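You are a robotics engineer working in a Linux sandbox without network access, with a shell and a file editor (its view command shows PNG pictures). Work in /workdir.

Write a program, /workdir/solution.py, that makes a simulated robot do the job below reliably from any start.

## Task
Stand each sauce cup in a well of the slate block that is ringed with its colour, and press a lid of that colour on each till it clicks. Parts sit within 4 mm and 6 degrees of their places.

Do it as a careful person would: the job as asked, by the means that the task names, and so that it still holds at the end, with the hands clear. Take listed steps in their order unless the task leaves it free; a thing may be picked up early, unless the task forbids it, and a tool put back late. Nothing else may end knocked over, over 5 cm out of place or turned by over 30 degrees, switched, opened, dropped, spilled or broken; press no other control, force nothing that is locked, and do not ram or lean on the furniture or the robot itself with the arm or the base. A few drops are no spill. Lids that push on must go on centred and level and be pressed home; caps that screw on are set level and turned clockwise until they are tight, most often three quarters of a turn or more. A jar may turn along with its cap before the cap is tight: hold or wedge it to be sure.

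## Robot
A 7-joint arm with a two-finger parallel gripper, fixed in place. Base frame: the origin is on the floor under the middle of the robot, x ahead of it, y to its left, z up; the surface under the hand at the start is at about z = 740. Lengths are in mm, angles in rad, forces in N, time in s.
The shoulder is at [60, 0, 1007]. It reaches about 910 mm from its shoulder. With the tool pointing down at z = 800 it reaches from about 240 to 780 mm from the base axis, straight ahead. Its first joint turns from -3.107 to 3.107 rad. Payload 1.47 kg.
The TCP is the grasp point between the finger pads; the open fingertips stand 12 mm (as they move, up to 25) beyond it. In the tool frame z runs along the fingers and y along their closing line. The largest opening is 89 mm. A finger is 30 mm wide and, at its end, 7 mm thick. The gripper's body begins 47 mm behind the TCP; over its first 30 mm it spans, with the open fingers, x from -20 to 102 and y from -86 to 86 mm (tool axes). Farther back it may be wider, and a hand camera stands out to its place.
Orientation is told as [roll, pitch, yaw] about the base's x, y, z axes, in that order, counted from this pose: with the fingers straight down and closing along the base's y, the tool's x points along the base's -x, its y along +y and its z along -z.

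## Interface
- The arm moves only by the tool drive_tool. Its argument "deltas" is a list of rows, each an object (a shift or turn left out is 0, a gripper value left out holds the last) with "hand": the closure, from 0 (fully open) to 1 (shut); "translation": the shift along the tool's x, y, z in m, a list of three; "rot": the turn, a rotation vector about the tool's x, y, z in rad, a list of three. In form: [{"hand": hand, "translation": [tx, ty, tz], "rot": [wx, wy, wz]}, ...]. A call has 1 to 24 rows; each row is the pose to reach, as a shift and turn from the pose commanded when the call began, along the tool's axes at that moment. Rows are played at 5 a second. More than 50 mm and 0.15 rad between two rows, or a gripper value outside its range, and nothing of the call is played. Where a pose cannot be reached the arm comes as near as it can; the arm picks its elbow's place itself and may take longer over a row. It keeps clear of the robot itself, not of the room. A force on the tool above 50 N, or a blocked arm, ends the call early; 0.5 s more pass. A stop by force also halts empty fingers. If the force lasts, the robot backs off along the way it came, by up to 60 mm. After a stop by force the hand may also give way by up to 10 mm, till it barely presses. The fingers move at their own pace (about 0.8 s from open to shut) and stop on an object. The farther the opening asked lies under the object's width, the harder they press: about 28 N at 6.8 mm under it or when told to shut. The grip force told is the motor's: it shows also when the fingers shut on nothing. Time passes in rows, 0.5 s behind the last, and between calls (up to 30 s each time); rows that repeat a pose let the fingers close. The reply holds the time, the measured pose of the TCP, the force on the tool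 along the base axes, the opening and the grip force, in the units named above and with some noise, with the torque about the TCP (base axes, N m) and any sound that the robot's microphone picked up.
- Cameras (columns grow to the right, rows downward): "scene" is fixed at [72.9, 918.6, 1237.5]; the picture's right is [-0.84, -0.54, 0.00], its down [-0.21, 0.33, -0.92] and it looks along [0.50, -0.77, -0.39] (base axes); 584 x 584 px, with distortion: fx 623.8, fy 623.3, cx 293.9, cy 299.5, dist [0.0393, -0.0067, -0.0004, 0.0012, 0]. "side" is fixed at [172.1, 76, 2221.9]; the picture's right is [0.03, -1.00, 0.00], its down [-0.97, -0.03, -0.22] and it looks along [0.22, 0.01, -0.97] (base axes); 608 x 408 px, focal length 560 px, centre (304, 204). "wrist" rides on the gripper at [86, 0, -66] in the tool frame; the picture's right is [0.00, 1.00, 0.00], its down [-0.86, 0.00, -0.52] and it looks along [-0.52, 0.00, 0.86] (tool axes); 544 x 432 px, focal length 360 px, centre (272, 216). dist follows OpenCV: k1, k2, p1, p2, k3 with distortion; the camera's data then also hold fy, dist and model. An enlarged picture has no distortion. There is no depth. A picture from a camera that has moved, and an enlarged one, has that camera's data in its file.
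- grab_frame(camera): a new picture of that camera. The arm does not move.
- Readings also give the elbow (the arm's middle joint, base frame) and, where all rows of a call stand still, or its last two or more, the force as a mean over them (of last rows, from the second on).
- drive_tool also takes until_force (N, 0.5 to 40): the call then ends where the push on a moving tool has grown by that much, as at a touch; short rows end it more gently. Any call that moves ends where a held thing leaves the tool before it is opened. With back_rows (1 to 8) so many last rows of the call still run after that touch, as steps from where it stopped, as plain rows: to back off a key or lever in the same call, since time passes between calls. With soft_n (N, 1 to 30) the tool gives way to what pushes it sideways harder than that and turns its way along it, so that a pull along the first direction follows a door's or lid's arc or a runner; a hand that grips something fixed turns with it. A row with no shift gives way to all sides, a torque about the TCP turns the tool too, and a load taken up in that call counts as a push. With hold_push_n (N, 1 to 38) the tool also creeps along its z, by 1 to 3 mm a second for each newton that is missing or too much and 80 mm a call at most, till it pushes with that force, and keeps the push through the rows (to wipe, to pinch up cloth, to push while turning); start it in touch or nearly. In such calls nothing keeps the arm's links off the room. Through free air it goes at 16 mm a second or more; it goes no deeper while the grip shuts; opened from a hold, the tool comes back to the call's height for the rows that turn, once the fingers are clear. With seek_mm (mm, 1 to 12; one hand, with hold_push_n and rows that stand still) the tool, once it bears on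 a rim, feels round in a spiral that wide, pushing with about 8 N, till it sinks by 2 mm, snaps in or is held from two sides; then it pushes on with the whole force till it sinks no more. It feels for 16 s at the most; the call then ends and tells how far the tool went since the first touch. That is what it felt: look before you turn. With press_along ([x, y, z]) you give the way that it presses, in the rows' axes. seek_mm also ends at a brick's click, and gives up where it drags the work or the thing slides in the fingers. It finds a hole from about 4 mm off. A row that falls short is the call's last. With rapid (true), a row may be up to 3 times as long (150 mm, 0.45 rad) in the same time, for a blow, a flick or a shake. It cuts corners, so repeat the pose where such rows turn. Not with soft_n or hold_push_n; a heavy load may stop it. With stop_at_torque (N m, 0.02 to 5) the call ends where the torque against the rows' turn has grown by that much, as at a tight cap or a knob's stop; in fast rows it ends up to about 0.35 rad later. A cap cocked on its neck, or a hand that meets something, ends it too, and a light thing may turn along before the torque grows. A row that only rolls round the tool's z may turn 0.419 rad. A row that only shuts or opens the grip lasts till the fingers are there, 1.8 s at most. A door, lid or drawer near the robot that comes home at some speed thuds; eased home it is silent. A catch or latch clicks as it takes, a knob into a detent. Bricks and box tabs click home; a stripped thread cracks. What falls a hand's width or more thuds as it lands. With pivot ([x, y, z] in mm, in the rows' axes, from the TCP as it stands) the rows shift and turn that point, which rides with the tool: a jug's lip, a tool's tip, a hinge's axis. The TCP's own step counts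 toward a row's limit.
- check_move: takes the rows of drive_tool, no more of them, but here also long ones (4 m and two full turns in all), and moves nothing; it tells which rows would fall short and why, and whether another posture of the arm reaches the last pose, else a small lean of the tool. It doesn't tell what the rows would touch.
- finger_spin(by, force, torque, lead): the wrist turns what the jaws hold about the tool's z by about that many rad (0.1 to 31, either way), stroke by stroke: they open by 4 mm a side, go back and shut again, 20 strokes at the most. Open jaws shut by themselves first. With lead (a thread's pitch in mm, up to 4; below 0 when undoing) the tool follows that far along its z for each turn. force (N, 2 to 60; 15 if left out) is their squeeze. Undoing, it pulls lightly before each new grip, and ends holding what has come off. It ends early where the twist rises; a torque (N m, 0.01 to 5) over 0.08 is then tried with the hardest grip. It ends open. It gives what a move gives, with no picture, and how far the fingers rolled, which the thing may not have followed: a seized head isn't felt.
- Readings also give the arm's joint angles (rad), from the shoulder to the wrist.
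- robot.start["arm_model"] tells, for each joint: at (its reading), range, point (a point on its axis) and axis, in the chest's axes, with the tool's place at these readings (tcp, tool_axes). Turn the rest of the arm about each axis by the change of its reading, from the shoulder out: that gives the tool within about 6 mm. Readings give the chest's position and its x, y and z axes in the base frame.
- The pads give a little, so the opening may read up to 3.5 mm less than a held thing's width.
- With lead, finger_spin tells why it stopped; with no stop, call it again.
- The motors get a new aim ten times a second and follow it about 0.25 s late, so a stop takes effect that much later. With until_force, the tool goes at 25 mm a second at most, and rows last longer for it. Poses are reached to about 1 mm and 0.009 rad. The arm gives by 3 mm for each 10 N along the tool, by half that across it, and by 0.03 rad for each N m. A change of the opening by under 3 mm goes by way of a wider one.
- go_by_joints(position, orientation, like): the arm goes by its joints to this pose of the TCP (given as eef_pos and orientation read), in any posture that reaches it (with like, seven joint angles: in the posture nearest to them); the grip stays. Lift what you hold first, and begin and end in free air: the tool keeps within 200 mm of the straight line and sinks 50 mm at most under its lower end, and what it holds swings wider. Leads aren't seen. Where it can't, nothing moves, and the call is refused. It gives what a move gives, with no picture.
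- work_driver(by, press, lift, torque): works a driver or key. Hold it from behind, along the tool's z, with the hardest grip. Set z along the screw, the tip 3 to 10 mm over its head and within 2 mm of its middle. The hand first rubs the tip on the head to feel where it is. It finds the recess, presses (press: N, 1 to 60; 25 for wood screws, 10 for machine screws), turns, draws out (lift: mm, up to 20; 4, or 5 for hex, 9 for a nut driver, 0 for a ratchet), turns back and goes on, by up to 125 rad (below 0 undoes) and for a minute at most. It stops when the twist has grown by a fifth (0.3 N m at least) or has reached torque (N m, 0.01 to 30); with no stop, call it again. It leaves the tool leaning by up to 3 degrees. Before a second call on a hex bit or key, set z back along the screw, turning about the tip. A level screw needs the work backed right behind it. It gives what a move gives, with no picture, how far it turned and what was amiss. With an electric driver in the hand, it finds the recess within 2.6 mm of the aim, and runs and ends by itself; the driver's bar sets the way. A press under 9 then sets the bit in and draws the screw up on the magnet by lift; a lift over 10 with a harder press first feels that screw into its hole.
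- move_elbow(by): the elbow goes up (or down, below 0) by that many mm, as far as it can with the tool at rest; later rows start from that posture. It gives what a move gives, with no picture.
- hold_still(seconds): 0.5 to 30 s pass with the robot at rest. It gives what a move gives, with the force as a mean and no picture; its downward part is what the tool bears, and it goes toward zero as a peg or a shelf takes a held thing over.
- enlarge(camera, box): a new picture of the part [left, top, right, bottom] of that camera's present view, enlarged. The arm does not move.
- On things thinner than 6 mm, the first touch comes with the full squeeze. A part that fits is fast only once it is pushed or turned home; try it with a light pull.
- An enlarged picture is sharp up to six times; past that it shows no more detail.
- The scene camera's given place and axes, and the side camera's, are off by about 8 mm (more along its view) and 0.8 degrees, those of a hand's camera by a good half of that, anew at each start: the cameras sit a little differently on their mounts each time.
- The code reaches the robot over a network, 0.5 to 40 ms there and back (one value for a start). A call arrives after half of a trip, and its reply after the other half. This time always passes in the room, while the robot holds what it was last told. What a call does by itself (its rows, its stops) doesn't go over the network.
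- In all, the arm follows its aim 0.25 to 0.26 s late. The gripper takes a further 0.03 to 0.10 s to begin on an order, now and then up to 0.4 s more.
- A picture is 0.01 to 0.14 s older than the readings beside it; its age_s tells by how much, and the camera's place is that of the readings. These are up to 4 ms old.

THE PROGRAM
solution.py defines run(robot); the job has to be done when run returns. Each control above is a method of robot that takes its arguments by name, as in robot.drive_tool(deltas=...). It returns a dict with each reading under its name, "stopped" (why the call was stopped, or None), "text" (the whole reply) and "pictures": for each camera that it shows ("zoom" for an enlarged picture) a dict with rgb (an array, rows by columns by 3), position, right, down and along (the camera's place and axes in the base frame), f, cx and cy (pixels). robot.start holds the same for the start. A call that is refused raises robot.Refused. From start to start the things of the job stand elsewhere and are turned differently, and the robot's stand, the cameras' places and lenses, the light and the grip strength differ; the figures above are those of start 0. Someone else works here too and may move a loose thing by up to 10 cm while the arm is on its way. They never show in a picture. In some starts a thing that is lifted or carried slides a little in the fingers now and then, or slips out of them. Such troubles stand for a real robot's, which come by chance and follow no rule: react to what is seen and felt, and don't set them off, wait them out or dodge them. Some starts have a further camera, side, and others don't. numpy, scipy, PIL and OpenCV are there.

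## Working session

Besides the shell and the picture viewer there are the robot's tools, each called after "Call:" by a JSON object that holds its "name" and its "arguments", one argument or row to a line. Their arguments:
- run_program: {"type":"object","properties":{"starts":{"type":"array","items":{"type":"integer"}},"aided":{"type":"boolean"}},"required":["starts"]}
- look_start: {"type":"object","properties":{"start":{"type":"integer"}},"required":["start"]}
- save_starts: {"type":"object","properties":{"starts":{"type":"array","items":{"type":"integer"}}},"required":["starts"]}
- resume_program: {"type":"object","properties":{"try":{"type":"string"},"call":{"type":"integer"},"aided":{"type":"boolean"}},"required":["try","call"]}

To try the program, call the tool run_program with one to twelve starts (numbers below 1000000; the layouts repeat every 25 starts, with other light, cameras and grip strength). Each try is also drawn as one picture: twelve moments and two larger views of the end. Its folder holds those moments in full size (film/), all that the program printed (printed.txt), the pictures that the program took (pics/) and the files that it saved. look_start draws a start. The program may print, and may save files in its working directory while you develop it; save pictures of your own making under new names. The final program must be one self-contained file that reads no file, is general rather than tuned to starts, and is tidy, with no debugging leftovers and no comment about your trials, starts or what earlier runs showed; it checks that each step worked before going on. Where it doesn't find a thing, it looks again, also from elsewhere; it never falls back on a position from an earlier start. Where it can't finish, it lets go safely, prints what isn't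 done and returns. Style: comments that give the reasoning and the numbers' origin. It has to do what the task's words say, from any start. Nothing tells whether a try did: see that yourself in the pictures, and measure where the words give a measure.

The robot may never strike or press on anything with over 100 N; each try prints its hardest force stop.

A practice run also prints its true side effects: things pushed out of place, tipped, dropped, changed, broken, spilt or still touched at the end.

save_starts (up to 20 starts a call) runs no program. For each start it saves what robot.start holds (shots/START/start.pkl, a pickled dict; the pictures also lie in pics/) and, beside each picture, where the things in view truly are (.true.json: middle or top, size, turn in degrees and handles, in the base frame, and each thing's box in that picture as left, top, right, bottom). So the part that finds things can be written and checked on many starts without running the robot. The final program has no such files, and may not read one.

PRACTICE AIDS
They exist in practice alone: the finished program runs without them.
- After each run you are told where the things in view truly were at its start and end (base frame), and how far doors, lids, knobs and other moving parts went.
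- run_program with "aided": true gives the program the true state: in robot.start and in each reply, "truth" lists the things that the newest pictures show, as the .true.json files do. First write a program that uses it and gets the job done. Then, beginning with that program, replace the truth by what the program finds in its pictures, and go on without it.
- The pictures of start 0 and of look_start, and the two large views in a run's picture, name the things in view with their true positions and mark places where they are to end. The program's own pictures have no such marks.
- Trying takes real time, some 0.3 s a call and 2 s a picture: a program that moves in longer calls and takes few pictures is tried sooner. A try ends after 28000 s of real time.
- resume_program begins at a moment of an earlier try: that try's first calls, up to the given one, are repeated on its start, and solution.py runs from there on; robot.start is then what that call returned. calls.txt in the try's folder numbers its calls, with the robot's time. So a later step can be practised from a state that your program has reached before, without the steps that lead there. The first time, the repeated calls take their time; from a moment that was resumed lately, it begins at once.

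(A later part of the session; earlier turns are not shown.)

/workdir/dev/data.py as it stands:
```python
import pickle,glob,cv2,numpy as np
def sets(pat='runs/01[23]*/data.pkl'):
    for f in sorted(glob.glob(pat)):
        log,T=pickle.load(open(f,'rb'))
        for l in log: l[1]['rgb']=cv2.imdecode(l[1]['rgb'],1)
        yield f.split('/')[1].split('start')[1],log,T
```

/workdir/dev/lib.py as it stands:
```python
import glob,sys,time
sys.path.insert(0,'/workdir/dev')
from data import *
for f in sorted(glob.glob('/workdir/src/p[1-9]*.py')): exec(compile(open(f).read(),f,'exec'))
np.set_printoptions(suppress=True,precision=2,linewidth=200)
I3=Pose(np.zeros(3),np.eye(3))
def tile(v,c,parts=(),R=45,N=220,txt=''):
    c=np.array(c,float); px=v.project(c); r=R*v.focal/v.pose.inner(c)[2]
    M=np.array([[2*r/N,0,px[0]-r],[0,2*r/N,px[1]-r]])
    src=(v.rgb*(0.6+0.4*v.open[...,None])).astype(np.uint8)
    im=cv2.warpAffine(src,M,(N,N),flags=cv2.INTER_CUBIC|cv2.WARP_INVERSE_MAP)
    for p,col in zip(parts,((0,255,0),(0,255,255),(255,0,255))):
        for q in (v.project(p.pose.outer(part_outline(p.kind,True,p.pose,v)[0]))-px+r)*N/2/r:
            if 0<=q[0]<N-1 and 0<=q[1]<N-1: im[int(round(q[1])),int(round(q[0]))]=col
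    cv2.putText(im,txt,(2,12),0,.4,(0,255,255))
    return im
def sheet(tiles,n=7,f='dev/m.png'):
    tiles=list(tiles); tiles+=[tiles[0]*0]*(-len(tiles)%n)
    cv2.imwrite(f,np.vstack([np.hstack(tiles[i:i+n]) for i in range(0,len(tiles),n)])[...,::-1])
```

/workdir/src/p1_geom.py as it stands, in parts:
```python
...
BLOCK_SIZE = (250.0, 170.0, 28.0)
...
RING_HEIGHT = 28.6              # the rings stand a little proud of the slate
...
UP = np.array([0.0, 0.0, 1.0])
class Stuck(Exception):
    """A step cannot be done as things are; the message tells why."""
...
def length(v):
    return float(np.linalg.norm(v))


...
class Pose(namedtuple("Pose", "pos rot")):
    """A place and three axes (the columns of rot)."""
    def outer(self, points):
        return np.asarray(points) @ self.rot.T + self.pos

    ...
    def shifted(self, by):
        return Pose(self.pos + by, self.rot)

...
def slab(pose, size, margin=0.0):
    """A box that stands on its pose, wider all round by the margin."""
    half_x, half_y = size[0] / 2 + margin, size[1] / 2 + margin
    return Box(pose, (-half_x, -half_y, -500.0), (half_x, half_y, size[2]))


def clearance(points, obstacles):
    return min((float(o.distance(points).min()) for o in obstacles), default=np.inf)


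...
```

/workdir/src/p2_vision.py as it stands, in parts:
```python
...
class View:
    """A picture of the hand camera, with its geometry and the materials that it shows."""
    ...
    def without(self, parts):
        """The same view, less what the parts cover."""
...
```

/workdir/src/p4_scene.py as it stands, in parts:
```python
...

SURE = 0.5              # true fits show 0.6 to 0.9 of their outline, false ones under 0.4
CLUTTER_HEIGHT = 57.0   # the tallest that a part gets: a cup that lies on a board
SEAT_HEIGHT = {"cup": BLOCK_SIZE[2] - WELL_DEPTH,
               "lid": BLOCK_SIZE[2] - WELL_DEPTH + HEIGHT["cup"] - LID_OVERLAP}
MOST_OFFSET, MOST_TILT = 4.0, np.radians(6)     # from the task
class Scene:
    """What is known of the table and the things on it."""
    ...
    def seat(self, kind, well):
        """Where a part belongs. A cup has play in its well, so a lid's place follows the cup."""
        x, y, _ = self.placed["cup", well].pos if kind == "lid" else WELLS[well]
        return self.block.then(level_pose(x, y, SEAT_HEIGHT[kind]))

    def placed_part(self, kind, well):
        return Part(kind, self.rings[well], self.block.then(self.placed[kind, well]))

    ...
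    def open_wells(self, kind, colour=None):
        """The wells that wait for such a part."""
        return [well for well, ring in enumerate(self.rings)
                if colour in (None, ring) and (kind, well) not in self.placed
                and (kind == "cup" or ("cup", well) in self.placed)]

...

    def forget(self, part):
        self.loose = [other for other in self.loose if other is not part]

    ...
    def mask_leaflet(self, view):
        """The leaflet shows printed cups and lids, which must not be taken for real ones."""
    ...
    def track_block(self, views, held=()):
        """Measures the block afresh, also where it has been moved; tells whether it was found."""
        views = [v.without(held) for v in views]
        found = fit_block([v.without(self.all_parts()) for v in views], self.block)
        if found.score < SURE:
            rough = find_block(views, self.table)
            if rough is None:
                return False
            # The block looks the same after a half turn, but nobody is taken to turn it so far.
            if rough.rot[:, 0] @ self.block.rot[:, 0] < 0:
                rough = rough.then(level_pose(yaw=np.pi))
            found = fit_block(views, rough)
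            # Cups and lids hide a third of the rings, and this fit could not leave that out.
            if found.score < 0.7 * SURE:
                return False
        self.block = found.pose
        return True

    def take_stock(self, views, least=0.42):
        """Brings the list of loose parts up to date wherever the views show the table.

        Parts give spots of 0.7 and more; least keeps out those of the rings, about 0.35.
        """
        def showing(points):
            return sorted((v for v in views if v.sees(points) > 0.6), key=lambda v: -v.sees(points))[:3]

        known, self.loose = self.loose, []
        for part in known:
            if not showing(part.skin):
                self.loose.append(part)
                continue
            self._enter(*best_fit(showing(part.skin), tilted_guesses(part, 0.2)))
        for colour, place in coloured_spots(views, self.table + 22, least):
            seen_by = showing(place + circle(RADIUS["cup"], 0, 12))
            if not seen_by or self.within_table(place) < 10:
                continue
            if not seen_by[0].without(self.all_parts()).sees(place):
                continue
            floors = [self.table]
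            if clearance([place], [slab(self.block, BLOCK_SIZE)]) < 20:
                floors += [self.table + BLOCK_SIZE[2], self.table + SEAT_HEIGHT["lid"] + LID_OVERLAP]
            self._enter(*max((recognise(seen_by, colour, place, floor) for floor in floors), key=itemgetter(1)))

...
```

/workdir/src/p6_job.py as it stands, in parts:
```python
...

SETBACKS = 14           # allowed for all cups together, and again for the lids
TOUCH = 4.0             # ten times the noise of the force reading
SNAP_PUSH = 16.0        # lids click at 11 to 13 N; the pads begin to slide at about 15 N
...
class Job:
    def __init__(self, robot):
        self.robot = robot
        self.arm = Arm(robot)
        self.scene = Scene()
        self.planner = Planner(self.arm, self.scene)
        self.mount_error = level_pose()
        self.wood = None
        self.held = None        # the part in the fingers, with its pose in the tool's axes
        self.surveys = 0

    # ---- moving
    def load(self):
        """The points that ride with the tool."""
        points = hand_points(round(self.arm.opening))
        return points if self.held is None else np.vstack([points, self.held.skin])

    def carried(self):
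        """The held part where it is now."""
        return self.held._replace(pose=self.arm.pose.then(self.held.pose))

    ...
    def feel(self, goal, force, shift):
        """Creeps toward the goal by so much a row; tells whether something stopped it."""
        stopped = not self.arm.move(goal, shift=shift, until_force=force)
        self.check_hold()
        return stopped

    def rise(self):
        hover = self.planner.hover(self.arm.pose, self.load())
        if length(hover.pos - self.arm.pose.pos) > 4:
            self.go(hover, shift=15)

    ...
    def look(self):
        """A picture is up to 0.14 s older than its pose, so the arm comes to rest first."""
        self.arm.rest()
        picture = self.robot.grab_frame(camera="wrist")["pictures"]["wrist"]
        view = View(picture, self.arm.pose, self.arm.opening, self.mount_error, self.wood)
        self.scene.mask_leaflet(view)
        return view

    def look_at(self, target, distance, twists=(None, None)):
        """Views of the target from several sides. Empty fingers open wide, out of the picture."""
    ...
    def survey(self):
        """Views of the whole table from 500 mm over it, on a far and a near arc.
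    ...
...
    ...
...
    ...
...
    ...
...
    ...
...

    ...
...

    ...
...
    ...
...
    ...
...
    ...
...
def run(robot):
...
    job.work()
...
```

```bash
            views = self.survey()
            self.wood = wood_tone(views)
            for view in views:
                view.wood = self.wood
            scene.block = find_block(views, scene.table)
            scene.leaflet = scene.leaflet or find_leaflet(views, scene.table)
        if scene.block is None:
            raise Stuck("the slate block is not to be seen")
        close = self.look_at(scene.block.outer(UP * RING_HEIGHT), 280, (1.8, 0.6, -0.6, -1.8))
        self.mount_error, (scene.block, score) = calibrate(views + close, scene.block)
        if score < SURE:
            raise Stuck("the camera cannot be calibrated on the block")
        scene.table = scene.block.pos[2]
        scene.rings = ring_colours(close, scene.block)
        scene.leaflet = find_leaflet(views, scene.table) or scene.leaflet
        for view in views:
            scene.mask_leaflet(view)
        scene.tabletop = find_tabletop(views, scene.table)
        scene.boards = find_boards(views, scene.table)
        scene.take_stock(views)

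    def find(self, kind, choice):
        """A part of that kind that a well waits for, measured from close by."""
        scene = self.scene

        def wanted(place):
            return sorted((p for p in scene.loose if p.kind == kind and scene.open_wells(kind, p.colour)),
                          key=lambda p: length(p.middle - place))

        # The second search also follows up faint spots.
        for least in (0.42, 0.2):
            if not wanted(self.arm.pose.pos):
                views = self.survey()
                scene.track_block(views)
                scene.take_stock(views, least)
        parts = wanted(self.arm.pose.pos)
        if not parts:
            raise Missing(f"no further {kind} is to be seen")
        guess = parts[choice % len(parts)]
        scene.take_stock(self.look_at(guess.middle, 215))
        parts = wanted(guess.middle)
        if not parts or length(parts[0].middle - guess.middle) > 45:
            raise Stuck(f"the {guess} is not where it was")
        return parts[0]

    def measure_held(self, view):
        """A part can slide along the pads and swing about the line between them."""
        tool, expected = view.tool, self.carried()
        freedom = {"doubt": (4, 1, 4, 0.03, 0.08, 0.03), "axes": tool.rot}
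        part, score = best_fit([view], [expected], **freedom)
        if score < 0.7:
            hinge = expected.pose.outer(UP * GRIP_HEIGHT[expected.kind])
            guesses = [part_at(expected.kind, expected.colour, hinge + tool.rot @ [x, 0, z],
                               GRIP_HEIGHT[expected.kind], turn(tool.rot[:, 1] * pitch) @ expected.pose.axis)
                       for x, z in ((0, 0), (-7, 0), (7, 0), (0, 7))
                       for pitch in (0, -0.25, 0.25, -0.55, 0.55, -0.9, 0.9)]
            other, other_score = best_fit([view], guesses, **freedom)
            if other_score > score + 0.05:
                part, score = other, other_score
        if score < 0.8 * SURE:
            raise Stuck(f"the {expected} cannot be made out in the fingers")
        self.held = part._replace(pose=tool.inverse().then(part.pose))

    def measure_seated(self, views, kind, well):
        """Tells whether the views show such a part in its place, and notes just where."""
        guess = Part(kind, self.scene.rings[well], self.scene.seat(kind, well))
        part, score = best_fit(views, [guess], doubt=(3, 3, 0.3, 0.03, 0.03, 0))
        seated = score > SURE and self.scene.sits_in(part, well)
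        if seated and kind == "cup":
            self.scene.note_placed(part, well)
        return seated

    # ---- handling

    def pick(self, part):
        hold = self.planner.to_grip(part)
        if hold is None:
            raise Stuck(f"the fingers cannot get at the {part}")
        self.go(*hold.way, opening=hold.opening)
        # Three stages, since each takes out the error of the one before.
        self.go(hold.hover)
        for gap, shift in ((12, 5), (0, 3)):
            goal = hold.pose.shifted(way_out(hold.pose) * gap)
            if self.feel(goal, TOUCH, shift):
                raise Stuck(f"the fingers met something on the way to the {part}")
        seen, score = best_fit([self.look()], [part], doubt=(3, 3, 0.5, 0.02, 0.02, 0.02))
        if score < 0.7 * SURE or length(seen.middle - part.middle) > 4:
            raise Stuck(f"the {part} is not between the fingers")
        self.arm.grip(0)
        self.scene.forget(part)
        in_hand = self.arm.pose.inverse().then(seen.pose)
        centring = [0, -in_hand.outer(UP * GRIP_HEIGHT[part.kind])[1], 0]
        self.held = part._replace(pose=in_hand.shifted(centring))
        self.check_hold()
        self.rise()

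    def aim(self, well):
        """Brings the held part over its place and measures both there. Gives the hold at home."""
        scene, kind = self.scene, self.held.kind
        for _ in range(4):
            hold = self.planner.to_put(self.held, scene.seat(kind, well))
            if hold is None:
                raise Stuck(f"the {self.held} cannot be put in place as it is held")
            self.go(*hold.way)
            view = self.look()
            self.check_hold()
            self.measure_held(view)
            if not scene.track_block([view], [self.carried()]):
                self.seek_block()
                continue
            if kind == "lid" and not self.measure_seated([view.without([self.carried()])], "cup", well):
                raise Unready("the cup is not ready for its lid")
            now = self.carried().pose
            seat = Pose(scene.seat(kind, well).pos, turn(swing(now.axis, UP)) @ now.rot)
            home = seat.then(self.held.pose.inverse())
            # A larger correction is planned, and measured, anew.
            if length(home.pos - hold.pose.pos) < 4 and length(turn_between(home.rot, hold.pose.rot)) < 0.1:
                return hold._replace(pose=home)
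        raise Stuck(f"the {self.held} does not come to rest over its place")

    def seek_block(self):
        views = self.survey()
        if not self.scene.track_block([v.without([self.held._replace(pose=v.tool.then(self.held.pose))])
                                       for v in views]):
            raise Stuck("the slate block is not to be seen")

    def insert(self, well):
        """Lowers the held part into its place till it touches, and gives the hold there.

        What misses stops on a rim, short of home by the whole depth that it should go in.
        """
        depth = WELL_DEPTH if self.held.kind == "cup" else LID_OVERLAP
        for _ in range(3):
            hold = self.aim(well)
            self.arm.sounds.clear()
            for gap, shift in ((depth + 12, 5), (depth + 3, 3), (-4, 1.2)):
                if self.feel(hold.pose.shifted(UP * gap), TOUCH, shift):
                    break
            if self.clicked() or self.arm.pose.pos[2] - hold.pose.pos[2] < 4:
                return hold
            self.rise()
        raise Unready(f"the {self.held} does not go in")

    def clicked(self):
        return any("snap" in sound or "click" in sound for sound in self.arm.sounds)

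    def stand_cup(self, well):
        hold = self.insert(well)
        cup = self.let_go(hold.opening)
        self.scene.loose.append(cup)
        self.rise()
        if not self.measure_seated([self.look()], "cup", well):
            raise Stuck(f"the {cup} does not sit in its well")
        self.scene.forget(cup)

    def press_lid(self, well):
        """A lid let go on the rim would cock, so it is pushed home while still held."""
        hold = self.insert(well)
        if not self.clicked():
            # The arm gives by 3 mm for each 10 N.
            self.feel(self.arm.pose.shifted(-UP * (2 + 0.3 * SNAP_PUSH)), SNAP_PUSH, 1)
        lid = self.let_go(hold.opening)
        self.scene.loose.append(lid)
        self.rise()
        if not self.measure_seated([self.look()], "lid", well):
            raise Stuck(f"the {lid} does not sit on its cup")
        if not self.clicked():
            self.press_with_fingertips(well)
        if not self.clicked():
            raise Stuck(f"the {lid} does not click")
        self.scene.forget(lid)
        self.scene.note_placed(lid, well)

    def press_with_fingertips(self, well):
        """For a grip too weak to push a lid home: the shut fingers press on its middle."""
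        arm = self.arm
        top = self.scene.seat("lid", well).pos + UP * (HEIGHT["lid"] + tip_length(0))
        outward = turn(UP * arm.bearing(top))
        pose = min((arm.compose(top, outward @ [0, -lean, 0], twist)
                    for lean, twist in product((0, 0.15, 0.3), (0, -0.8, 0.8, -1.6, 1.6))),
                   key=lambda p: self.planner.strain(p) + 10 * (arm.room(p, hand_points(0), self.scene.airspace()[1:]) < 5))
        arm.grip(0)
        way = self.planner.way_to(self.planner.hover(pose, hand_points(0)), hand_points(0), [pose])
        if way is None:
            raise Stuck("the fingertips cannot get at the lid")
        self.go(*way)
        self.feel(pose.shifted(UP * 5), TOUCH, 4)
        self.feel(pose.shifted(-UP * (3 + 0.3 * FIRM_PUSH)), FIRM_PUSH, 1)
        self.rise()

    def set_down(self):
        """Puts the held part on a free spot, to be gripped anew.

        It is put upright if the hand can lean that far. If not, a cup is laid down with its
        mouth toward the robot, from where the next hold can raise it.
        """
        for lying, spot in product((False, True), self.planner.free_spots()[:12:3]):
            inward = unit((self.arm.shoulder - spot) * [1, 1, 0])
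            axis = UP * np.cos(LYING_TILT) + inward * np.sin(LYING_TILT) if lying else UP
            target = part_at(self.held.kind, self.held.colour, spot, HEIGHT[self.held.kind] / 2, axis)
            hold = self.planner.to_put(self.held, target.pose.shifted(UP * (spot[2] - target.skin[:, 2].min())))
            if hold:
                self.go(*hold.way)
                break
        self.lower_and_let_go()

    def lower_and_let_go(self):
        drop = self.carried().skin[:, 2].min() - self.scene.table
        start = self.arm.pose
        if not self.feel(start.shifted(-UP * (drop - 10)), TOUCH, 4):
            self.feel(start.shifted(-UP * (drop + 10)), TOUCH, 1.2)
        self.scene.loose.append(self.let_go(2 * (RADIUS[self.held.kind] + RELEASE_GAP)))
        self.rise()

    def recover(self):
        """Gets the hand empty and up in free air, wherever a step broke off."""
        for last_resort in (False, False, True):
            with suppress(Stuck):
                if self.held is not None and last_resort:
                    self.lower_and_let_go()
                self.rise()
                if self.held is not None:
                    self.set_down()
                return

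    def review_block(self):
        """Looks the block over, and strikes off what is not in its place after all."""
        scene = self.scene
        views = self.look_at(scene.block.outer(UP * RING_HEIGHT), 300)
        if not scene.track_block(views):
            scene.track_block(self.survey())
            views = self.look_at(scene.block.outer(UP * RING_HEIGHT), 300)
            scene.track_block(views)
        for kind, well in product(("lid", "cup"), range(len(WELLS))):
            covered = kind == "cup" and ("lid", well) in scene.placed
            if (kind, well) in scene.placed and not covered and not self.measure_seated(views, kind, well):
                scene.loose.append(scene.placed_part(kind, well))
                del scene.placed[kind, well]
        scene.take_stock(views)

    def place_all(self, kind):
        """Places parts of one kind. After two setbacks in a row, another part gets its turn."""
        setbacks = in_a_row = 0
        while self.scene.open_wells(kind) and setbacks < SETBACKS:
            try:
                part = self.find(kind, in_a_row // 2)
                self.pick(part)
                # The farthest well first, so that later parts are not carried over it.
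                wells = sorted(self.scene.open_wells(kind, part.colour),
                               key=lambda w: -length(self.scene.seat(kind, w).pos - part.pose.pos))
                (self.stand_cup if kind == "cup" else self.press_lid)(wells[in_a_row // 2 % len(wells)])
                in_a_row = 0
            except Stuck as why:
                print(f"Setback: {why}.")
                setbacks, in_a_row = setbacks + 1, in_a_row + 1
                self.recover()
                if isinstance(why, Missing):
                    return
                if isinstance(why, Unready):
                    self.review_block()

    def undone(self):
        if not self.scene.rings:
            return ["all cups and lids"]
        return [f"a {ring} {kind}" for kind in ("cup", "lid") for well, ring in enumerate(self.scene.rings)
                if (kind, well) not in self.scene.placed]

    def work(self):
        """All cups, then all lids, then a look at the result; twice more if something is amiss."""
        for _ in range(3):
            try:
                if not self.scene.rings:
                    self.get_to_know()
                self.place_all("cup")
                self.place_all("lid")
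                self.review_block()
                if not self.undone():
                    return
            except Stuck as why:
                print(f"Setback: {why}.")
                self.recover()


def run(robot):
    job = Job(robot)
    job.work()
    undone = job.undone()
    print("Not in place: " + ", ".join(undone) + "." if undone
          else "All cups stand in their wells, and all lids have clicked on.")
E
python3 - <<'E'
s=open('/workdir/src/p1_geom.py').read()
s=s.replace("from copy import copy\n","from contextlib import suppress\nfrom copy import copy\n").replace("from itertools import product","from itertools import islice, product")
s=s.replace('''ROWS_PER_CALL = 24
''','''CAMERA_PLACE = np.array([86.0, 0.0, -66.0])
CAMERA_ALONG = np.array([-0.517, 0.0, 0.856])
ROWS_PER_CALL = 24
''')
s=s.replace('''the message tells why."""
''','''the message tells why."""


class Missing(Stuck):
    """A part is nowhere to be seen."""


class Unready(Stuck):
    """Something on the block is not as it was left."""
''')
open('/workdir/src/p1_geom.py','w').write(s)
E
cat > dev/wrap.py <<'E'


# ---- dev logging
import time as _t, pickle as _pk, traceback as _tb
np.set_printoptions(suppress=True,precision=1,linewidth=200)
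_F=None; _N=[0]; _V=[]; _T={}
def _log(*a): print(f'[{_N[0]}]',*a,file=_F,flush=True)
def _ps(p): return f'{p} {p.middle} T{np.degrees(p.tilt):.1f}'
def _fmt(x):
    if isinstance(x,Part): return _ps(x)
    if isinstance(x,Hold): return f'Hold({_fmt(x.pose)} op{x.opening} way{len(x.way)})'
    if isinstance(x,Pose):
        l,t=_J[0].arm.lean_and_twist(x); return f'{x.pos} lean{np.degrees(length(l)):.0f} tw{t:.2f} sl{_J[0].arm.slack(x):.0f}'
    if isinstance(x,View): return f'V{x.n}'
    if isinstance(x,(list,tuple)): return '['+', '.join(_fmt(y) for y in x)+']'
    if isinstance(x,float): return f'{x:.2f}'
    return str(x)
_J=[None]
def _trace(cls,name,after=None):
    f=getattr(cls,name)
    def g(self,*a,**k):
        t0=_t.process_time()
        try: r=f(self,*a,**k)
        except Stuck as e:
            if not hasattr(e,'seen'): e.seen=1; _log('!!',name,e)
            raise
        _log(name,_fmt(a),'->',_fmt(r),after(self) if after else '',f'{_t.process_time()-t0:.1f}s'); return r
    setattr(cls,name,g)
def _held(j): return '' if j.held is None else f'held {j.held.face} ax {j.held.pose.axis*57.3} op {j.arm.opening}'
for _n in ('find','measure_seated','aim','stand_cup','press_lid','press_with_fingertips','set_down','recover','review_block','survey','seek_block'): _trace(Job,_n)
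_trace(Job,'pick',_held); _trace(Job,'measure_held',_held)
_trace(Job,'get_to_know',lambda j:f'{j.mount_error.pos} blk {j.scene.block.pos} {j.scene.rings} leaf {j.scene.leaflet and j.scene.leaflet.pos} boards {[b.pos for b in j.scene.boards]}')
_trace(Job,'feel',lambda j:f'at {j.arm.pose.pos} F {j.arm.force} {j.arm.sounds} op {j.arm.opening}')
_trace(Planner,'to_grip')
_trace(Scene,'take_stock',lambda s:'; '.join(_ps(p) for p in s.loose))
_trace(Scene,'track_block',lambda s:f'{s.block.pos}')
_bf=best_fit
def best_fit(views,guesses,**k):
    r=_bf(views,guesses,**k)
    if k: _log('   fit',_fmt(views),len(guesses),_ps(r[0]),'d',r[0].face-guesses[0].face,f'{r[1]:.2f}')
    return r
_en=Scene._enter
def _enter(self,part,score):
    if score<.62: _log('   weak',_ps(part),f'{score:.2f}')
    return _en(self,part,score)
Scene._enter=_enter
_vi=View.__init__
def _vinit(self,picture,tool,opening,*a):
    _vi(self,picture,tool,opening,*a); self.n=len(_V)
    p=dict(picture); p['rgb']=cv2.imencode('.png',p['rgb'])[1]; _V.append((_N[0],p,tuple(tool),opening))
View.__init__=_vinit
_ji=Job.__init__
def _jinit(self,r): _J[0]=self; _ji(self,r)
Job.__init__=_jinit
class _R:
    def __init__(s,r): s.r=r; s.start=r.start; s.Refused=r.Refused; s.low=9999
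    def __getattr__(s,n):
        def f(**k):
            _N[0]+=1
            d=getattr(s.r,n)(**k)
            if n=='check_move' and 'fall short' in d['text']: _log('   check:',d['text'][:260].replace('\n',' '))
            if n=='drive_tool' and (d['stopped'] and 'until_force' not in k or 'short' in d['text']): _log('   STOP',d['text'][:400].replace('\n',' '))
            if 'heard' in d: _log('   heard',d['heard'])
            if 'elbow' in d: s.low=min(s.low,d['elbow'][2]); s.d=d
            for t in d.get('truth',[]):
                key=(t['name'],tuple(t['centre']),t['tilt'])
                if key not in _T: _T[key]=1; _log('      truth',*key)
            return d
        return f
_run=run
def run(robot):
    global _F
    _F=open('log.txt','w'); r=_R(robot)
    try: _run(r)
    except Exception: _log(_tb.format_exc()); print(_tb.format_exc()[-600:])
    j=_J[0]; s=j.scene
    print('calls',_N[0],'pics',len(_V),'t',r.d['t'],'cpu',round(_t.process_time()),'elbow',r.low)
    _pk.dump((_V,j.wood,tuple(j.mount_error),s.block and tuple(s.block),s.leaflet and tuple(s.leaflet)),open('views.pkl','wb'))
E
cat > dev/build.sh <<'E'
#!/bin/sh
# dev/build.sh [final]
cd /workdir; cat src/p[1-9]*.py > solution.py
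[ "$1" = final ] || cat dev/wrap.py >> solution.py
python3 -c "import solution"; rm -rf __pycache__
E
chmod +x dev/build.sh; dev/build.sh; wc solution.py; df -h /workdir | tail -1
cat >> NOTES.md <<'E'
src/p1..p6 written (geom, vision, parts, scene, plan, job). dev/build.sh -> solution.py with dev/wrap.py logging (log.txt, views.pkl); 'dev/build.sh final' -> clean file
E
```

```text
 1600  8697 74018 solution.py
/dev/vda        252G  1.8G   80G   3% /
```

Call:
{"name": "run_program", "arguments": {
  "starts": [0],
  "aided": true
}}

```text
start 0: the program ran to its end; ended at 2136 s after 1930 calls; force stops 0; side effects: none; picture: runs/014_start0/film.png
truly, at the start (base frame, mm): slate sauce block middle [523.0, 78.0, 754.0], turned 172.0 degrees; tartar sauce cup middle [715.0, 344.0, 766.0], turned -42.0 degrees; hot sauce cup middle [534.0, 480.0, 763.0], turned 153.0 degrees; tartar sauce cup middle [419.0, 376.0, 758.0], turned -35.0 degrees; mustard sauce cup middle [620.0, 485.0, 762.0], turned 96.0 degrees; tartar sauce cup middle [706.0, 483.0, 763.0], turned 56.0 degrees; hot sauce cup middle [494.0, 246.0, 758.0], turned -118.0 degrees; cream cup lid middle [577.0, -261.0, 753.0], turned -77.0 degrees; red cup lid middle [384.0, -158.0, 745.0], turned 58.0 degrees; cream cup lid middle [709.0, -15.0, 745.0], turned 176.0 degrees; yellow cup lid middle [500.0, -69.0, 751.0], turned 4.0 degrees; cream cup lid middle [627.0, -124.0, 753.0], turned 149.0 degrees; red cup lid middle [692.0, -334.0, 745.0], turned 7.0 degrees; brown cup board middle [616.0, 370.0, 744.0], turned -89.0 degrees
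truly, at the end (base frame, mm): slate sauce block middle [523.0, 78.0, 754.0], turned 172.0 degrees; tartar sauce cup middle [437.0, 48.0, 770.0], turned -44.0 degrees; hot sauce cup middle [448.0, 131.0, 770.0], turned 151.0 degrees; tartar sauce cup middle [600.0, 26.0, 770.0], turned -35.0 degrees; mustard sauce cup middle [610.0, 109.0, 770.0], turned 96.0 degrees; tartar sauce cup middle [528.0, 119.0, 770.0], turned 57.0 degrees; hot sauce cup middle [518.0, 37.0, 770.0], turned -117.0 degrees; cream cup lid middle [350.0, -226.0, 745.0], turned -80.0 degrees; red cup lid middle [518.0, 37.0, 787.0], turned 57.0 degrees; cream cup lid middle [380.0, -104.0, 745.0], turned -149.0 degrees; yellow cup lid middle [610.0, 109.0, 787.0], turned 4.0 degrees; cream cup lid middle [380.0, 289.0, 745.0], turned 144.0 degrees; red cup lid middle [448.0, 131.0, 787.0], turned -24.0 degrees; sauce cup leaflet middle [865.0, 105.0, 873.0], turned -91.0 degrees; brown cup board middle [616.0, 370.0, 744.0], turned -89.0 degrees; blue lid board middle [610.0, -160.0, 744.0], turned -90.0 degrees
Setback: the cream cup is not between the fingers.
Setback: the cream cup is not where it was.
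Setback: the cup is not ready for its lid.
Setback: the cup is not ready for its lid.
Setback: the cup is not ready for its lid.
Setback: the cup is not ready for its lid.
Setback: the cup is not ready for its lid.
Setback: the cup is not ready for its lid.
Setback: the cup is not ready for its lid.
Setback: the cup is not ready for its lid.
Setback: the cup is not ready for its lid.
Setback: the cup is not ready for its lid.
Setback: the cup is not ready for its lid.
Setback: the cream lid is not where it was.
Setback: the cup is not ready for its lid.
Setback: the cup is not ready for its lid.
Setback: no further cup is to be seen.
Setback: the cup is not ready for its lid.
Setback: the cup is not ready for its lid.
Setback: the cup is not ready for its lid.
Setback: the cup is not ready for its lid.
Setback: the cup is not ready for its lid.
Setback: the cup is not ready for its lid.
Setback: the cup is not ready for its lid.
Setback: the cup is not ready for its lid.
Setback: the cup is not ready for its lid.
Setback: the cup is not ready for its lid.
Setback: the cup is not ready for its lid.
Setback: the cup is not ready for its lid.
Setback: the cup is not ready for its lid.
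Setback: the cup is not ready for its lid.
Setback: no further cup is to be seen.
Setback: the cup is not ready for its lid.
Setback: the cup is not ready for its lid.
Setback: the cup is not ready for its lid.
Setback: the cup is not ready for its lid.
Setback: the cup is not ready for its lid.
Setback: the cup is not ready for its lid.
Setback: the cup is not ready for its lid.
Setback: the cup is not ready for its lid.
Setback: the cup is not ready for its lid.
Setback: the cup is not ready for its lid.
Setback: the cup is not ready for its lid.
Setback: the cup is not ready for its lid.
Setback: the cup is not ready for its lid.
Setback: the cup is not ready for its lid.
Not in place: a cream lid, a cream lid, a cream lid.
calls 1930 pics 352 t 2136.1 cpu 132 elbow 1066.8
```

```bash
cd /workdir
grep -v truth runs/014_start0/log.txt | cut -c1-190 | sed -n '1,26p'; echo ...; grep -v truth runs/014_start0/log.txt | grep -B9 -m2 "not ready" | cut -c1-190; grep -B4 -m1 "not between" runs/014_start0/log.txt | cut -c1-150
```

```text
[32] survey [] -> [V0, V1, V2, V3, V4, V5, V6, V7]  0.3s
[48]    weak cream lid [ 626.6 -123.4  754.6] T2.0 0.62
[48]    weak cream lid [ 577.1 -260.2  751.2] T8.9 0.60
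[48]    weak cream lid [708.7 -14.6 745.7] T0.2 0.59
[48]    weak red lid [ 691.3 -333.5  742.8] T6.3 0.56
[48]    weak red cup [534.1 480.6 758.9] T7.5 0.53
[48] take_stock [[V0, V1, V2, V3, V4, V5, V6, V7]] -> None cream cup [715.  344.  766.6] T1.8; cream cup [706.2 483.6 763.9] T18.7; cream cup [419.2 376.3 760. ] T3.6; cream lid [ 626.6 -123
[48] get_to_know [] -> None [1.2 0.4 9.3] blk [522.9  78.  740.9] ['yellow', 'cream', 'cream', 'red', 'red', 'cream'] leaf [770.7 106.  740.9] boards [array([ 609.6, -159.6,  740.9]), array(
[56] take_stock [[V12, V13]] -> None cream cup [715.  344.  766.6] T1.8; cream cup [706.2 483.6 763.9] T18.7; cream cup [419.6 375.9 759. ] T0.5; cream lid [ 626.6 -123.4  754.6] T2.0; cream
[56] find [cup, 0] -> red cup [494.  246.2 759.1] T0.8  0.7s
[57] to_grip [red cup [494.  246.2 759.1] T0.8] -> Hold([493.7 246.6 788. ] lean1 tw0.01 sl226 op65.0 way1)  0.1s
[60] feel [[493.6 246.7 800. ] lean1 tw0.01 sl225, 4.00, 5] -> False at [493.3 246.6 799.6] F [0.7 0.3 0.3] [] op 64.9 0.0s
[61] feel [[493.7 246.6 788. ] lean1 tw0.01 sl226, 4.00, 3] -> False at [494.6 246.3 787.8] F [0.4 0.1 1.1] [] op 64.9 0.0s
[63]    fit [V14] 1 red cup [494.1 246.5 758.3] T0.3 d [ 0.2  0.2 -0.8] 0.79
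[65] pick [red cup [494.  246.2 759.1] T0.8] -> None held [ 0.  -0.1 18.6] ax [  0.2   0.7 -57.3] op 47.7 0.2s
[69]    fit [V15] 1 red cup [514.6  37.9 829.3] T1.9 d [-1.1 -0.1 -0.1] 0.78
[69] measure_held [V15] -> None held [-1.  -0.5 18.7] ax [  1.9   0.1 -57.3] op 47.7 0.0s
[69] track_block [[V15], [red cup [514.6  37.9 829.3] T1.9]] -> True [522.7  78.  740.9] 0.0s
[69] aim [3] -> Hold([517.9  37.1 801. ] lean2 tw0.44 sl271 op59.0 way1)  0.1s
[70] feel [[517.9  37.1 829. ] lean2 tw0.44 sl267, 4.00, 5] -> False at [519.2  37.7 828.4] F [-0.8 -0.3  0. ] [] op 47.7 0.0s
[71] feel [[517.9  37.1 820. ] lean2 tw0.44 sl269, 4.00, 3] -> False at [517.8  36.6 820.3] F [ 0.2  0.  -0.9] [] op 47.7 0.0s
[72] feel [[517.9  37.1 797. ] lean2 tw0.44 sl271, 4.00, 1.20] -> True at [517.9  36.9 800.6] F [ 0.  -0.1  0.5] [] op 47.7 0.0s
[76]    fit [V16] 1 red cup [518.   36.8 770.8] T1.9 d [ 0.3 -0.7 -0.1] 0.70
[76] measure_seated [[V16], cup, 3] -> True  0.0s
[76] stand_cup [3] -> None  0.1s
[84] take_stock [[V17, V18]] -> None cream cup [715.  344.  766.6] T1.8; cream cup [706.2 483.6 763.9] T18.7; cream cup [419.3 375.8 759.2] T0.9; cream lid [ 626.6 -123.4  754.6] T2.0; cream
...
[252] feel [[708.6 -14.7 776.2] lean0 tw-0.76 sl76, 4.00, 5] -> False at [709.2 -15.3 776.1] F [-0.7 -0.2 -0.2] [] op 71.9 0.0s
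[253] feel [[708.6 -14.6 764.2] lean0 tw-0.76 sl77, 4.00, 3] -> False at [707.8 -14.5 764.4] F [ 0.3  0.2 -0.6] [] op 71.9 0.0s
[255]    fit [V49] 1 cream lid [709.  -14.1 745.4] T0.3 d [ 0.3  0.6 -0.3] 0.76
[257] pick [cream lid [708.7 -14.6 745.7] T0.1] -> None held [ 0.3 -0.  15.5] ax [  0.4   0.1 -57.3] op 55.4 0.2s
[261]    fit [V50] 1 cream lid [438.2  49.  815.7] T0.3 d [0.6 0.1 0.5] 0.77
[261] measure_held [V50] -> None held [ 0.6 -0.5 15. ] ax [  0.4   0.2 -57.3] op 55.4 0.0s
[261] track_block [[V50], [cream lid [438.2  49.  815.7] T0.3]] -> True [523.1  78.1 740.9] 0.0s
[261]    fit [V50] 1 cream cup [436.5  48.1 770.9] T0.5 d [ 0.2 -0.3  0. ] 0.44
[261] measure_seated [[V50], cup, 5] -> False  0.0s
[261] !! aim the cup is not ready for its lid
--
[316] feel [[ 627.  -123.5  784. ] lean0 tw-0.07 sl143, 4.00, 5] -> False at [ 627.5 -123.6  783.6] F [-0.1  0.5 -0.3] ['snap'] op 72.0 0.0s
[317] feel [[ 627.  -123.5  772. ] lean0 tw-0.07 sl144, 4.00, 3] -> False at [ 627.6 -123.4  772.3] F [-1.3  0.4  0.8] ['snap'] op 72.0 0.0s
[319]    fit [V60] 1 cream lid [ 626.7 -123.2  753.5] T0.5 d [-0.3  0.3 -0.1] 0.78
[321] pick [cream lid [ 627.  -123.5  753.5] T0.2] -> None held [-0.9  0.  15.7] ax [  0.8   0.1 -57.3] op 55.6 0.2s
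[325]    fit [V61] 1 cream lid [530.5 122.  815.3] T0.7 d [0.4 0.4 0.3] 0.72
[325] measure_held [V61] -> None held [-0.6 -0.5 15.3] ax [  0.3  -0.3 -57.3] op 55.6 0.0s
[325] track_block [[V61], [cream lid [530.5 122.  815.3] T0.7]] -> True [523.2  78.2 740.9] 0.0s
[325]    fit [V61] 1 cream cup [528.6 119.2 770.9] T0.6 d [0.2 0.4 0. ] 0.45
[325] measure_seated [[V61], cup, 2] -> False  0.0s
[325] !! aim the cup is not ready for its lid
[114]       truth tartar sauce cup (661.0, 417.0, 766.0) 0
[116] feel [[712.  342.3 811.5] lean14 tw0.04 sl47, 4.00, 5] -> False at [712.5 342.4 811.7] F [ 0.2  0.4 -0.4] [] op 64.7 0.0s
[117] feel [[712.  342.3 799.5] lean14 tw0.04 sl47, 4.00, 3] -> False at [712.  342.3 799.5] F [ 0.6 -0.5  0.6] [] op 64.7 0.0s
[119]    fit [V24] 1 cream cup [714.4 345.7 767.3] T1.7 d [-0.4  1.9  0. ] 0.09
[119] !! pick the cream cup is not between the fingers
```

```bash
cd /workdir && cat >> dev/lib.py <<'E'
class Run:
    def __init__(s,name):
        s.dir=glob.glob(f'/workdir/runs/{name}')[0]
        s.V,s.wood,e,b,L=pickle.load(open(s.dir+'/views.pkl','rb'))
        s.e=Pose(*e); s.block=b and Pose(*b); s.scene=Scene(); s.scene.leaflet=L and Pose(*L); s.scene.block=s.block
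    def __getitem__(s,i):
        n,p,t,o=s.V[i]; p=dict(p); p['rgb']=cv2.imdecode(p['rgb'],1)
        v=View(p,Pose(*t),o,s.e,s.wood); s.scene.mask_leaflet(v); v.call=n; return v
E
cat > dev/v.py <<'E'
"""dev/v.py RUN cols scale n n n : montage of logged views"""
from lib import *
r=Run(sys.argv[1]); k=float(sys.argv[3]); T=[]
for i in sys.argv[4:]:
    v=r[int(i)]; im=cv2.resize((v.rgb*(0.75+0.25*v.open[...,None])).astype(np.uint8),None,fx=k,fy=k,interpolation=cv2.INTER_AREA)
    cv2.putText(im,f'V{i} [{v.call}]',(2,14),0,.5,(0,255,255)); T.append(im)
sheet(T,int(sys.argv[2]))
E
python3 dev/v.py 014* 3 0.9 15 16 49 50 51 52; grep -A1 "fit" runs/014_start0/log.txt | grep -B1 measure_seated | grep fit | awk '{print $(NF), $0}' | sed -E 's/^([0-9.]+) .*fit (\[[^]]*\]) [0-9]+ ([a-z]+ [a-z]+).*/\1 \2 \3/' | head -50 | tr '\n' ';'
```

```text
0.70 [V16] red cup;0.70 [V21] cream cup;0.92 [V31] cream cup;0.62 [V36] cream cup;0.76 [V41] red cup;0.86 [V46] yellow cup;0.44 [V50] cream cup;0.76 [V51, V52] yellow cup;0.69 [V51, V52] cream cup;0.66 [V51, V52] cream cup;0.59 [V51, V52] red cup;0.58 [V51, V52] red cup;0.75 [V51, V52] cream cup;0.51 [V56] yellow cup;0.82 [V57] yellow lid;0.45 [V61] cream cup;0.68 [V62, V63] yellow lid;0.70 [V62, V63] cream cup;0.66 [V62, V63] cream cup;0.61 [V62, V63] red cup;0.59 [V62, V63] red cup;0.75 [V62, V63] cream cup;0.39 [V67] cream cup;0.72 [V68, V69] yellow lid;0.68 [V68, V69] cream cup;0.68 [V68, V69] cream cup;0.65 [V68, V69] red cup;0.59 [V68, V69] red cup;0.73 [V68, V69] cream cup;0.48 [V73] cream cup;0.73 [V74, V75] yellow lid;0.73 [V74, V75] cream cup;0.65 [V74, V75] cream cup;0.71 [V74, V75] red cup;0.57 [V74, V75] red cup;0.27 [V74, V75] cream cup;0.42 [V79] cream cup;0.72 [V80, V81] yellow lid;0.67 [V80, V81] cream cup;0.67 [V80, V81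] cream cup;0.65 [V80, V81] red cup;0.60 [V80, V81] red cup;0.34 [V85] cream cup;0.70 [V86, V87] yellow lid;0.70 [V86, V87] cream cup;0.66 [V86, V87] cream cup;0.60 [V86, V87] red cup;0.55 [V86, V87] red cup;0.30 [V91] cream cup;0.74 [V92, V93] yellow lid;
```

View /workdir/dev/m.png

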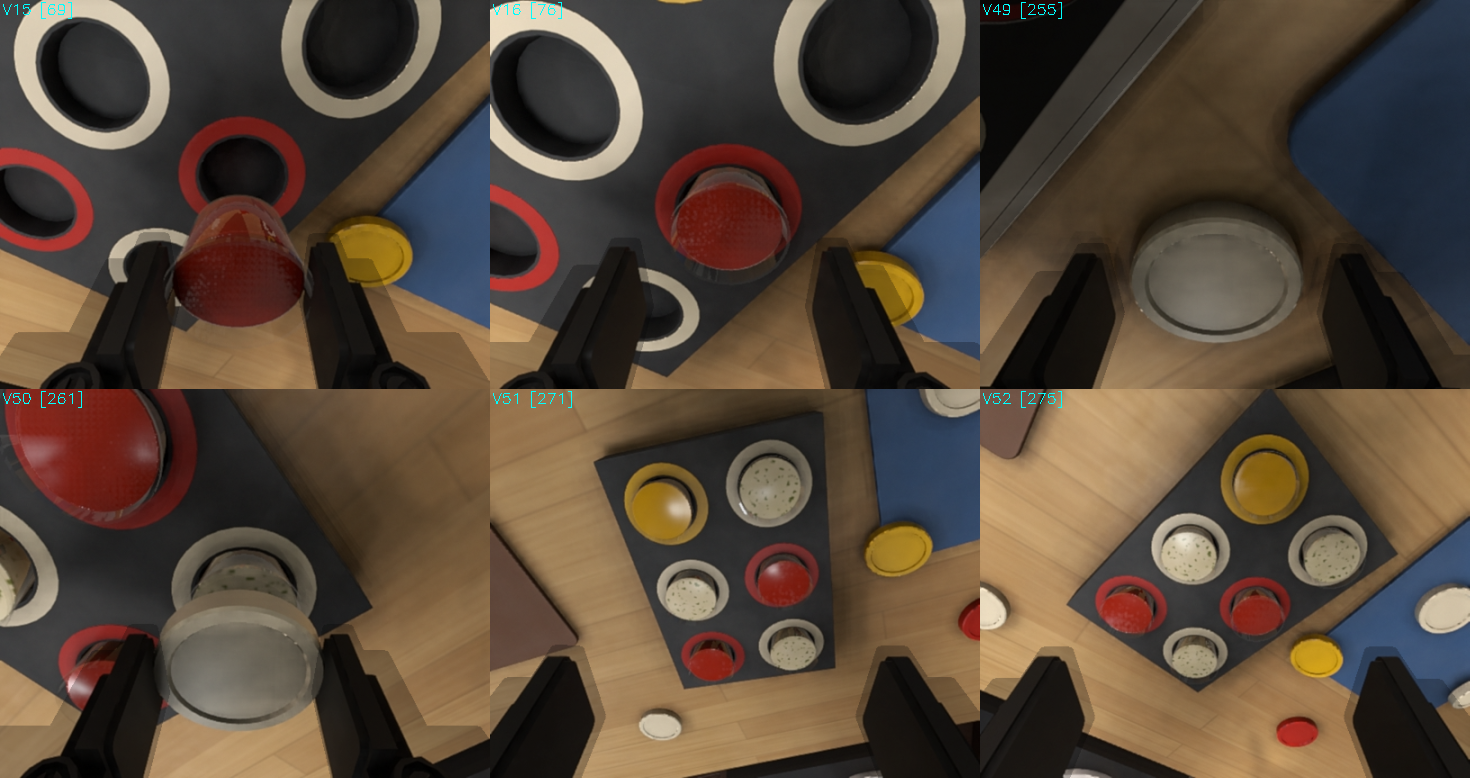

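```bash
cd /workdir && python3 - <<'E'
s=open('src/p1_geom.py').read()
s=s.replace('''

class Missing(Stuck):
    """A part is nowhere to be seen."""


class Unready(Stuck):
    """Something on the block is not as it was left."""
''','')
open('src/p1_geom.py','w').write(s)

s=open('src/p4_scene.py').read()
s=s.replace('''    def forget(self, part):''','''    def strike_off(self, kind, well):
        """Counts a placed part as loose again, so that it gets a close look."""
        self.loose.append(self.placed_part(kind, well))
        del self.placed[kind, well]

    def over_block(self, place, margin=0.0):
        return clearance([[*place[:2], self.table]], [slab(self.block, BLOCK_SIZE)]) < margin

    def forget(self, part):''')
s=s.replace("if clearance([place], [slab(self.block, BLOCK_SIZE)]) < 20:","if self.over_block(place, 20):")
open('src/p4_scene.py','w').write(s)

s=open('src/p6_job.py').read()
s=s.replace("SETBACKS = 14           # allowed for all cups together, and again for the lids\n","MOST_SETBACKS, MOST_IN_A_ROW = 20, 6\n")
a=s.index("    def find(self"); b=s.index("    def measure_held")
s=s[:a]+'''    def search(self, kind):
        """The loose parts that wells wait for, nearest first. Lacking any, it surveys anew."""
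        scene = self.scene
        # The last survey also follows up faint spots.
        for least in (None, CLEAR_SPOT, CLEAR_SPOT / 2):
            if least:
                views = self.survey()
                scene.track_block(views)
                scene.take_stock(views, least)
            parts = [p for p in scene.loose if p.kind == kind and scene.open_wells(kind, p.colour)]
            if parts:
                break
        return sorted(parts, key=lambda p: length(p.middle - self.arm.pose.pos))

    def inspect(self, guess):
        """Measures a part and its neighbours from close by. Gives None if it is not there."""
        self.scene.take_stock(self.look_at(guess.middle, 215))
        alike = [p for p in self.scene.loose if str(p) == str(guess) and length(p.middle - guess.middle) < 45]
        return min(alike, key=lambda p: length(p.middle - guess.middle), default=None)

'''+s[b:]
s=s.replace("seated = score > SURE and","seated = score > LIKELY and").replace("score < 0.8 * SURE","score < LIKELY").replace("score < 0.7 * SURE","score < LIKELY")
s=s.replace('''            if kind == "lid" and not self.measure_seated([view.without([self.carried()])], "cup", well):
                raise Unready("the cup is not ready for its lid")
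''','')
a=s.index("            for gap, shift in ((depth + 12"); b=s.index("    def clicked")
s=s[:a]+'''            touched = any(self.feel(hold.pose.shifted(UP * gap), TOUCH, shift)
                          for gap, shift in ((depth + 12, 5), (depth + 3, 3), (-5, 1.2)))
            if self.clicked() or touched and self.arm.pose.pos[2] - hold.pose.pos[2] < 4:
                return hold
            self.rise()
        if self.held.kind == "lid":
            self.scene.strike_off("cup", well)
        raise Stuck(f"the {self.held} does not go into its place")

'''+s[b:]
s=s.replace('''        for _ in range(3):
            hold = self.aim(well)''','''        for _ in range(2):
            hold = self.aim(well)''')
s=s.replace('''        if not self.measure_seated([self.look()], "lid", well):
            raise Stuck(f"the {lid} does not sit on its cup")
        if not self.clicked():
            self.press_with_fingertips(well)
''','''        if not self.clicked() and self.measure_seated([self.look()], "lid", well):
            self.press_with_fingertips(well)
''')
a=s.index("    def review_block"); b=s.index("def run(robot)")
s=s[:a]+'''    def review_block(self):
        """Looks the block over, and strikes off what is not in its place after all."""
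        scene = self.scene
        views = self.look_at(scene.block.outer(UP * RING_HEIGHT), 300)
        if not scene.track_block(views):
            self.seek_block()
        for kind, well in list(scene.placed):
            covered = kind == "cup" and ("lid", well) in scene.placed
            if not (covered or self.measure_seated(views, kind, well)
                    or self.measure_seated(self.look_at(scene.placed_part(kind, well).face, 215), kind, well)):
                scene.strike_off(kind, well)

    def place_next(self, kind, candidates, choice):
        """Places one of the candidates, unless something has fallen on the block and must go first."""
        scene = self.scene
        queue = [p for p in scene.loose if scene.over_block(p.middle)] + candidates
        part = self.inspect(queue[choice % len(queue)])
        if part is None:
            return
        self.pick(part)
        # The farthest well first, so that later parts are not carried over it.
        wells = sorted(scene.open_wells(kind, part.colour),
                       key=lambda w: -length(scene.seat(kind, w).pos - part.pose.pos))
        if part.kind != kind or not wells:
            self.set_down()
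        else:
            (self.stand_cup if kind == "cup" else self.press_lid)(wells[choice % len(wells)])

    def place_all(self, kind):
        """Places the parts of one kind. After two fruitless turns another part is tried."""
        fruitless = 0
        while self.scene.open_wells(kind) and fruitless < MOST_FRUITLESS and self.setbacks < MOST_SETBACKS:
            candidates = self.search(kind)
            if not candidates:
                return
            before = len(self.scene.placed)
            self.attempt(self.place_next, kind, candidates, fruitless // 3)
            fruitless = 0 if len(self.scene.placed) > before else fruitless + 1

    def attempt(self, step, *arguments):
        try:
            step(*arguments)
        except Stuck as why:
            print(f"Setback: {why}.")
            self.setbacks += 1
            self.recover()

    def undone(self):
        if not self.scene.rings:
            return ["all cups and lids"]
        return [f"a {ring} {kind}" for kind in ("cup", "lid") for well, ring in enumerate(self.scene.rings)
                if (kind, well) not in self.scene.placed]

    def work(self):
        """All cups, then all lids, with a look at each result; again if something is amiss."""
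        for _ in range(3):
            if not self.scene.rings:
                self.attempt(self.get_to_know)
            for kind in ("cup", "lid"):
                if self.scene.open_wells(kind):
                    self.attempt(self.place_all, kind)
                    self.attempt(self.review_block)


'''+s[b:]
s=s.replace("After two fruitless","After three fruitless").replace("MOST_SETBACKS, MOST_IN_A_ROW = 20, 6","MOST_SETBACKS, MOST_FRUITLESS = 16, 9")
s=s.replace("        self.surveys = 0\n","        self.surveys = self.setbacks = 0\n")
open('src/p6_job.py','w').write(s)
s=open('src/p4_scene.py').read()
s=s.replace("false ones under 0.4\n","false ones under 0.4\nLIKELY = 0.38           # enough where a thing is expected, and shaded or partly hidden\nCLEAR_SPOT = 0.42       # parts give spots of 0.7 and more, the block's rings about 0.35\n")
s=s.replace('''least=0.42):
        """Brings the list of loose parts up to date wherever the views show the table.

        Parts give spots of 0.7 and more; least keeps out those of the rings, about 0.35.
        """''','''least=CLEAR_SPOT):
        """Brings the list of loose parts up to date wherever the views show the table."""''')
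s=s.replace('''            # Cups and lids hide a third of the rings, and this fit could not leave that out.
            if found.score < 0.7 * SURE:''','''            if found.score < LIKELY:''')
open('src/p4_scene.py','w').write(s)
E
dev/build.sh
```

```text
Traceback (most recent call last):
  File "<string>", line 1, in <module>
    import solution
  File "/workdir/solution.py", line 1549, in <module>
    for _n in ('find','measure_seated','aim','stand_cup','press_lid','press_with_fingertips','set_down','recover','review_block','survey','seek_block'): _trace(Job,_n)
                                                                                                                                                         ~~~~~~^^^^^^^^
  File "/workdir/solution.py", line 1539, in _trace
    f=getattr(cls,name)
AttributeError: type object 'Job' has no attribute 'find'
```

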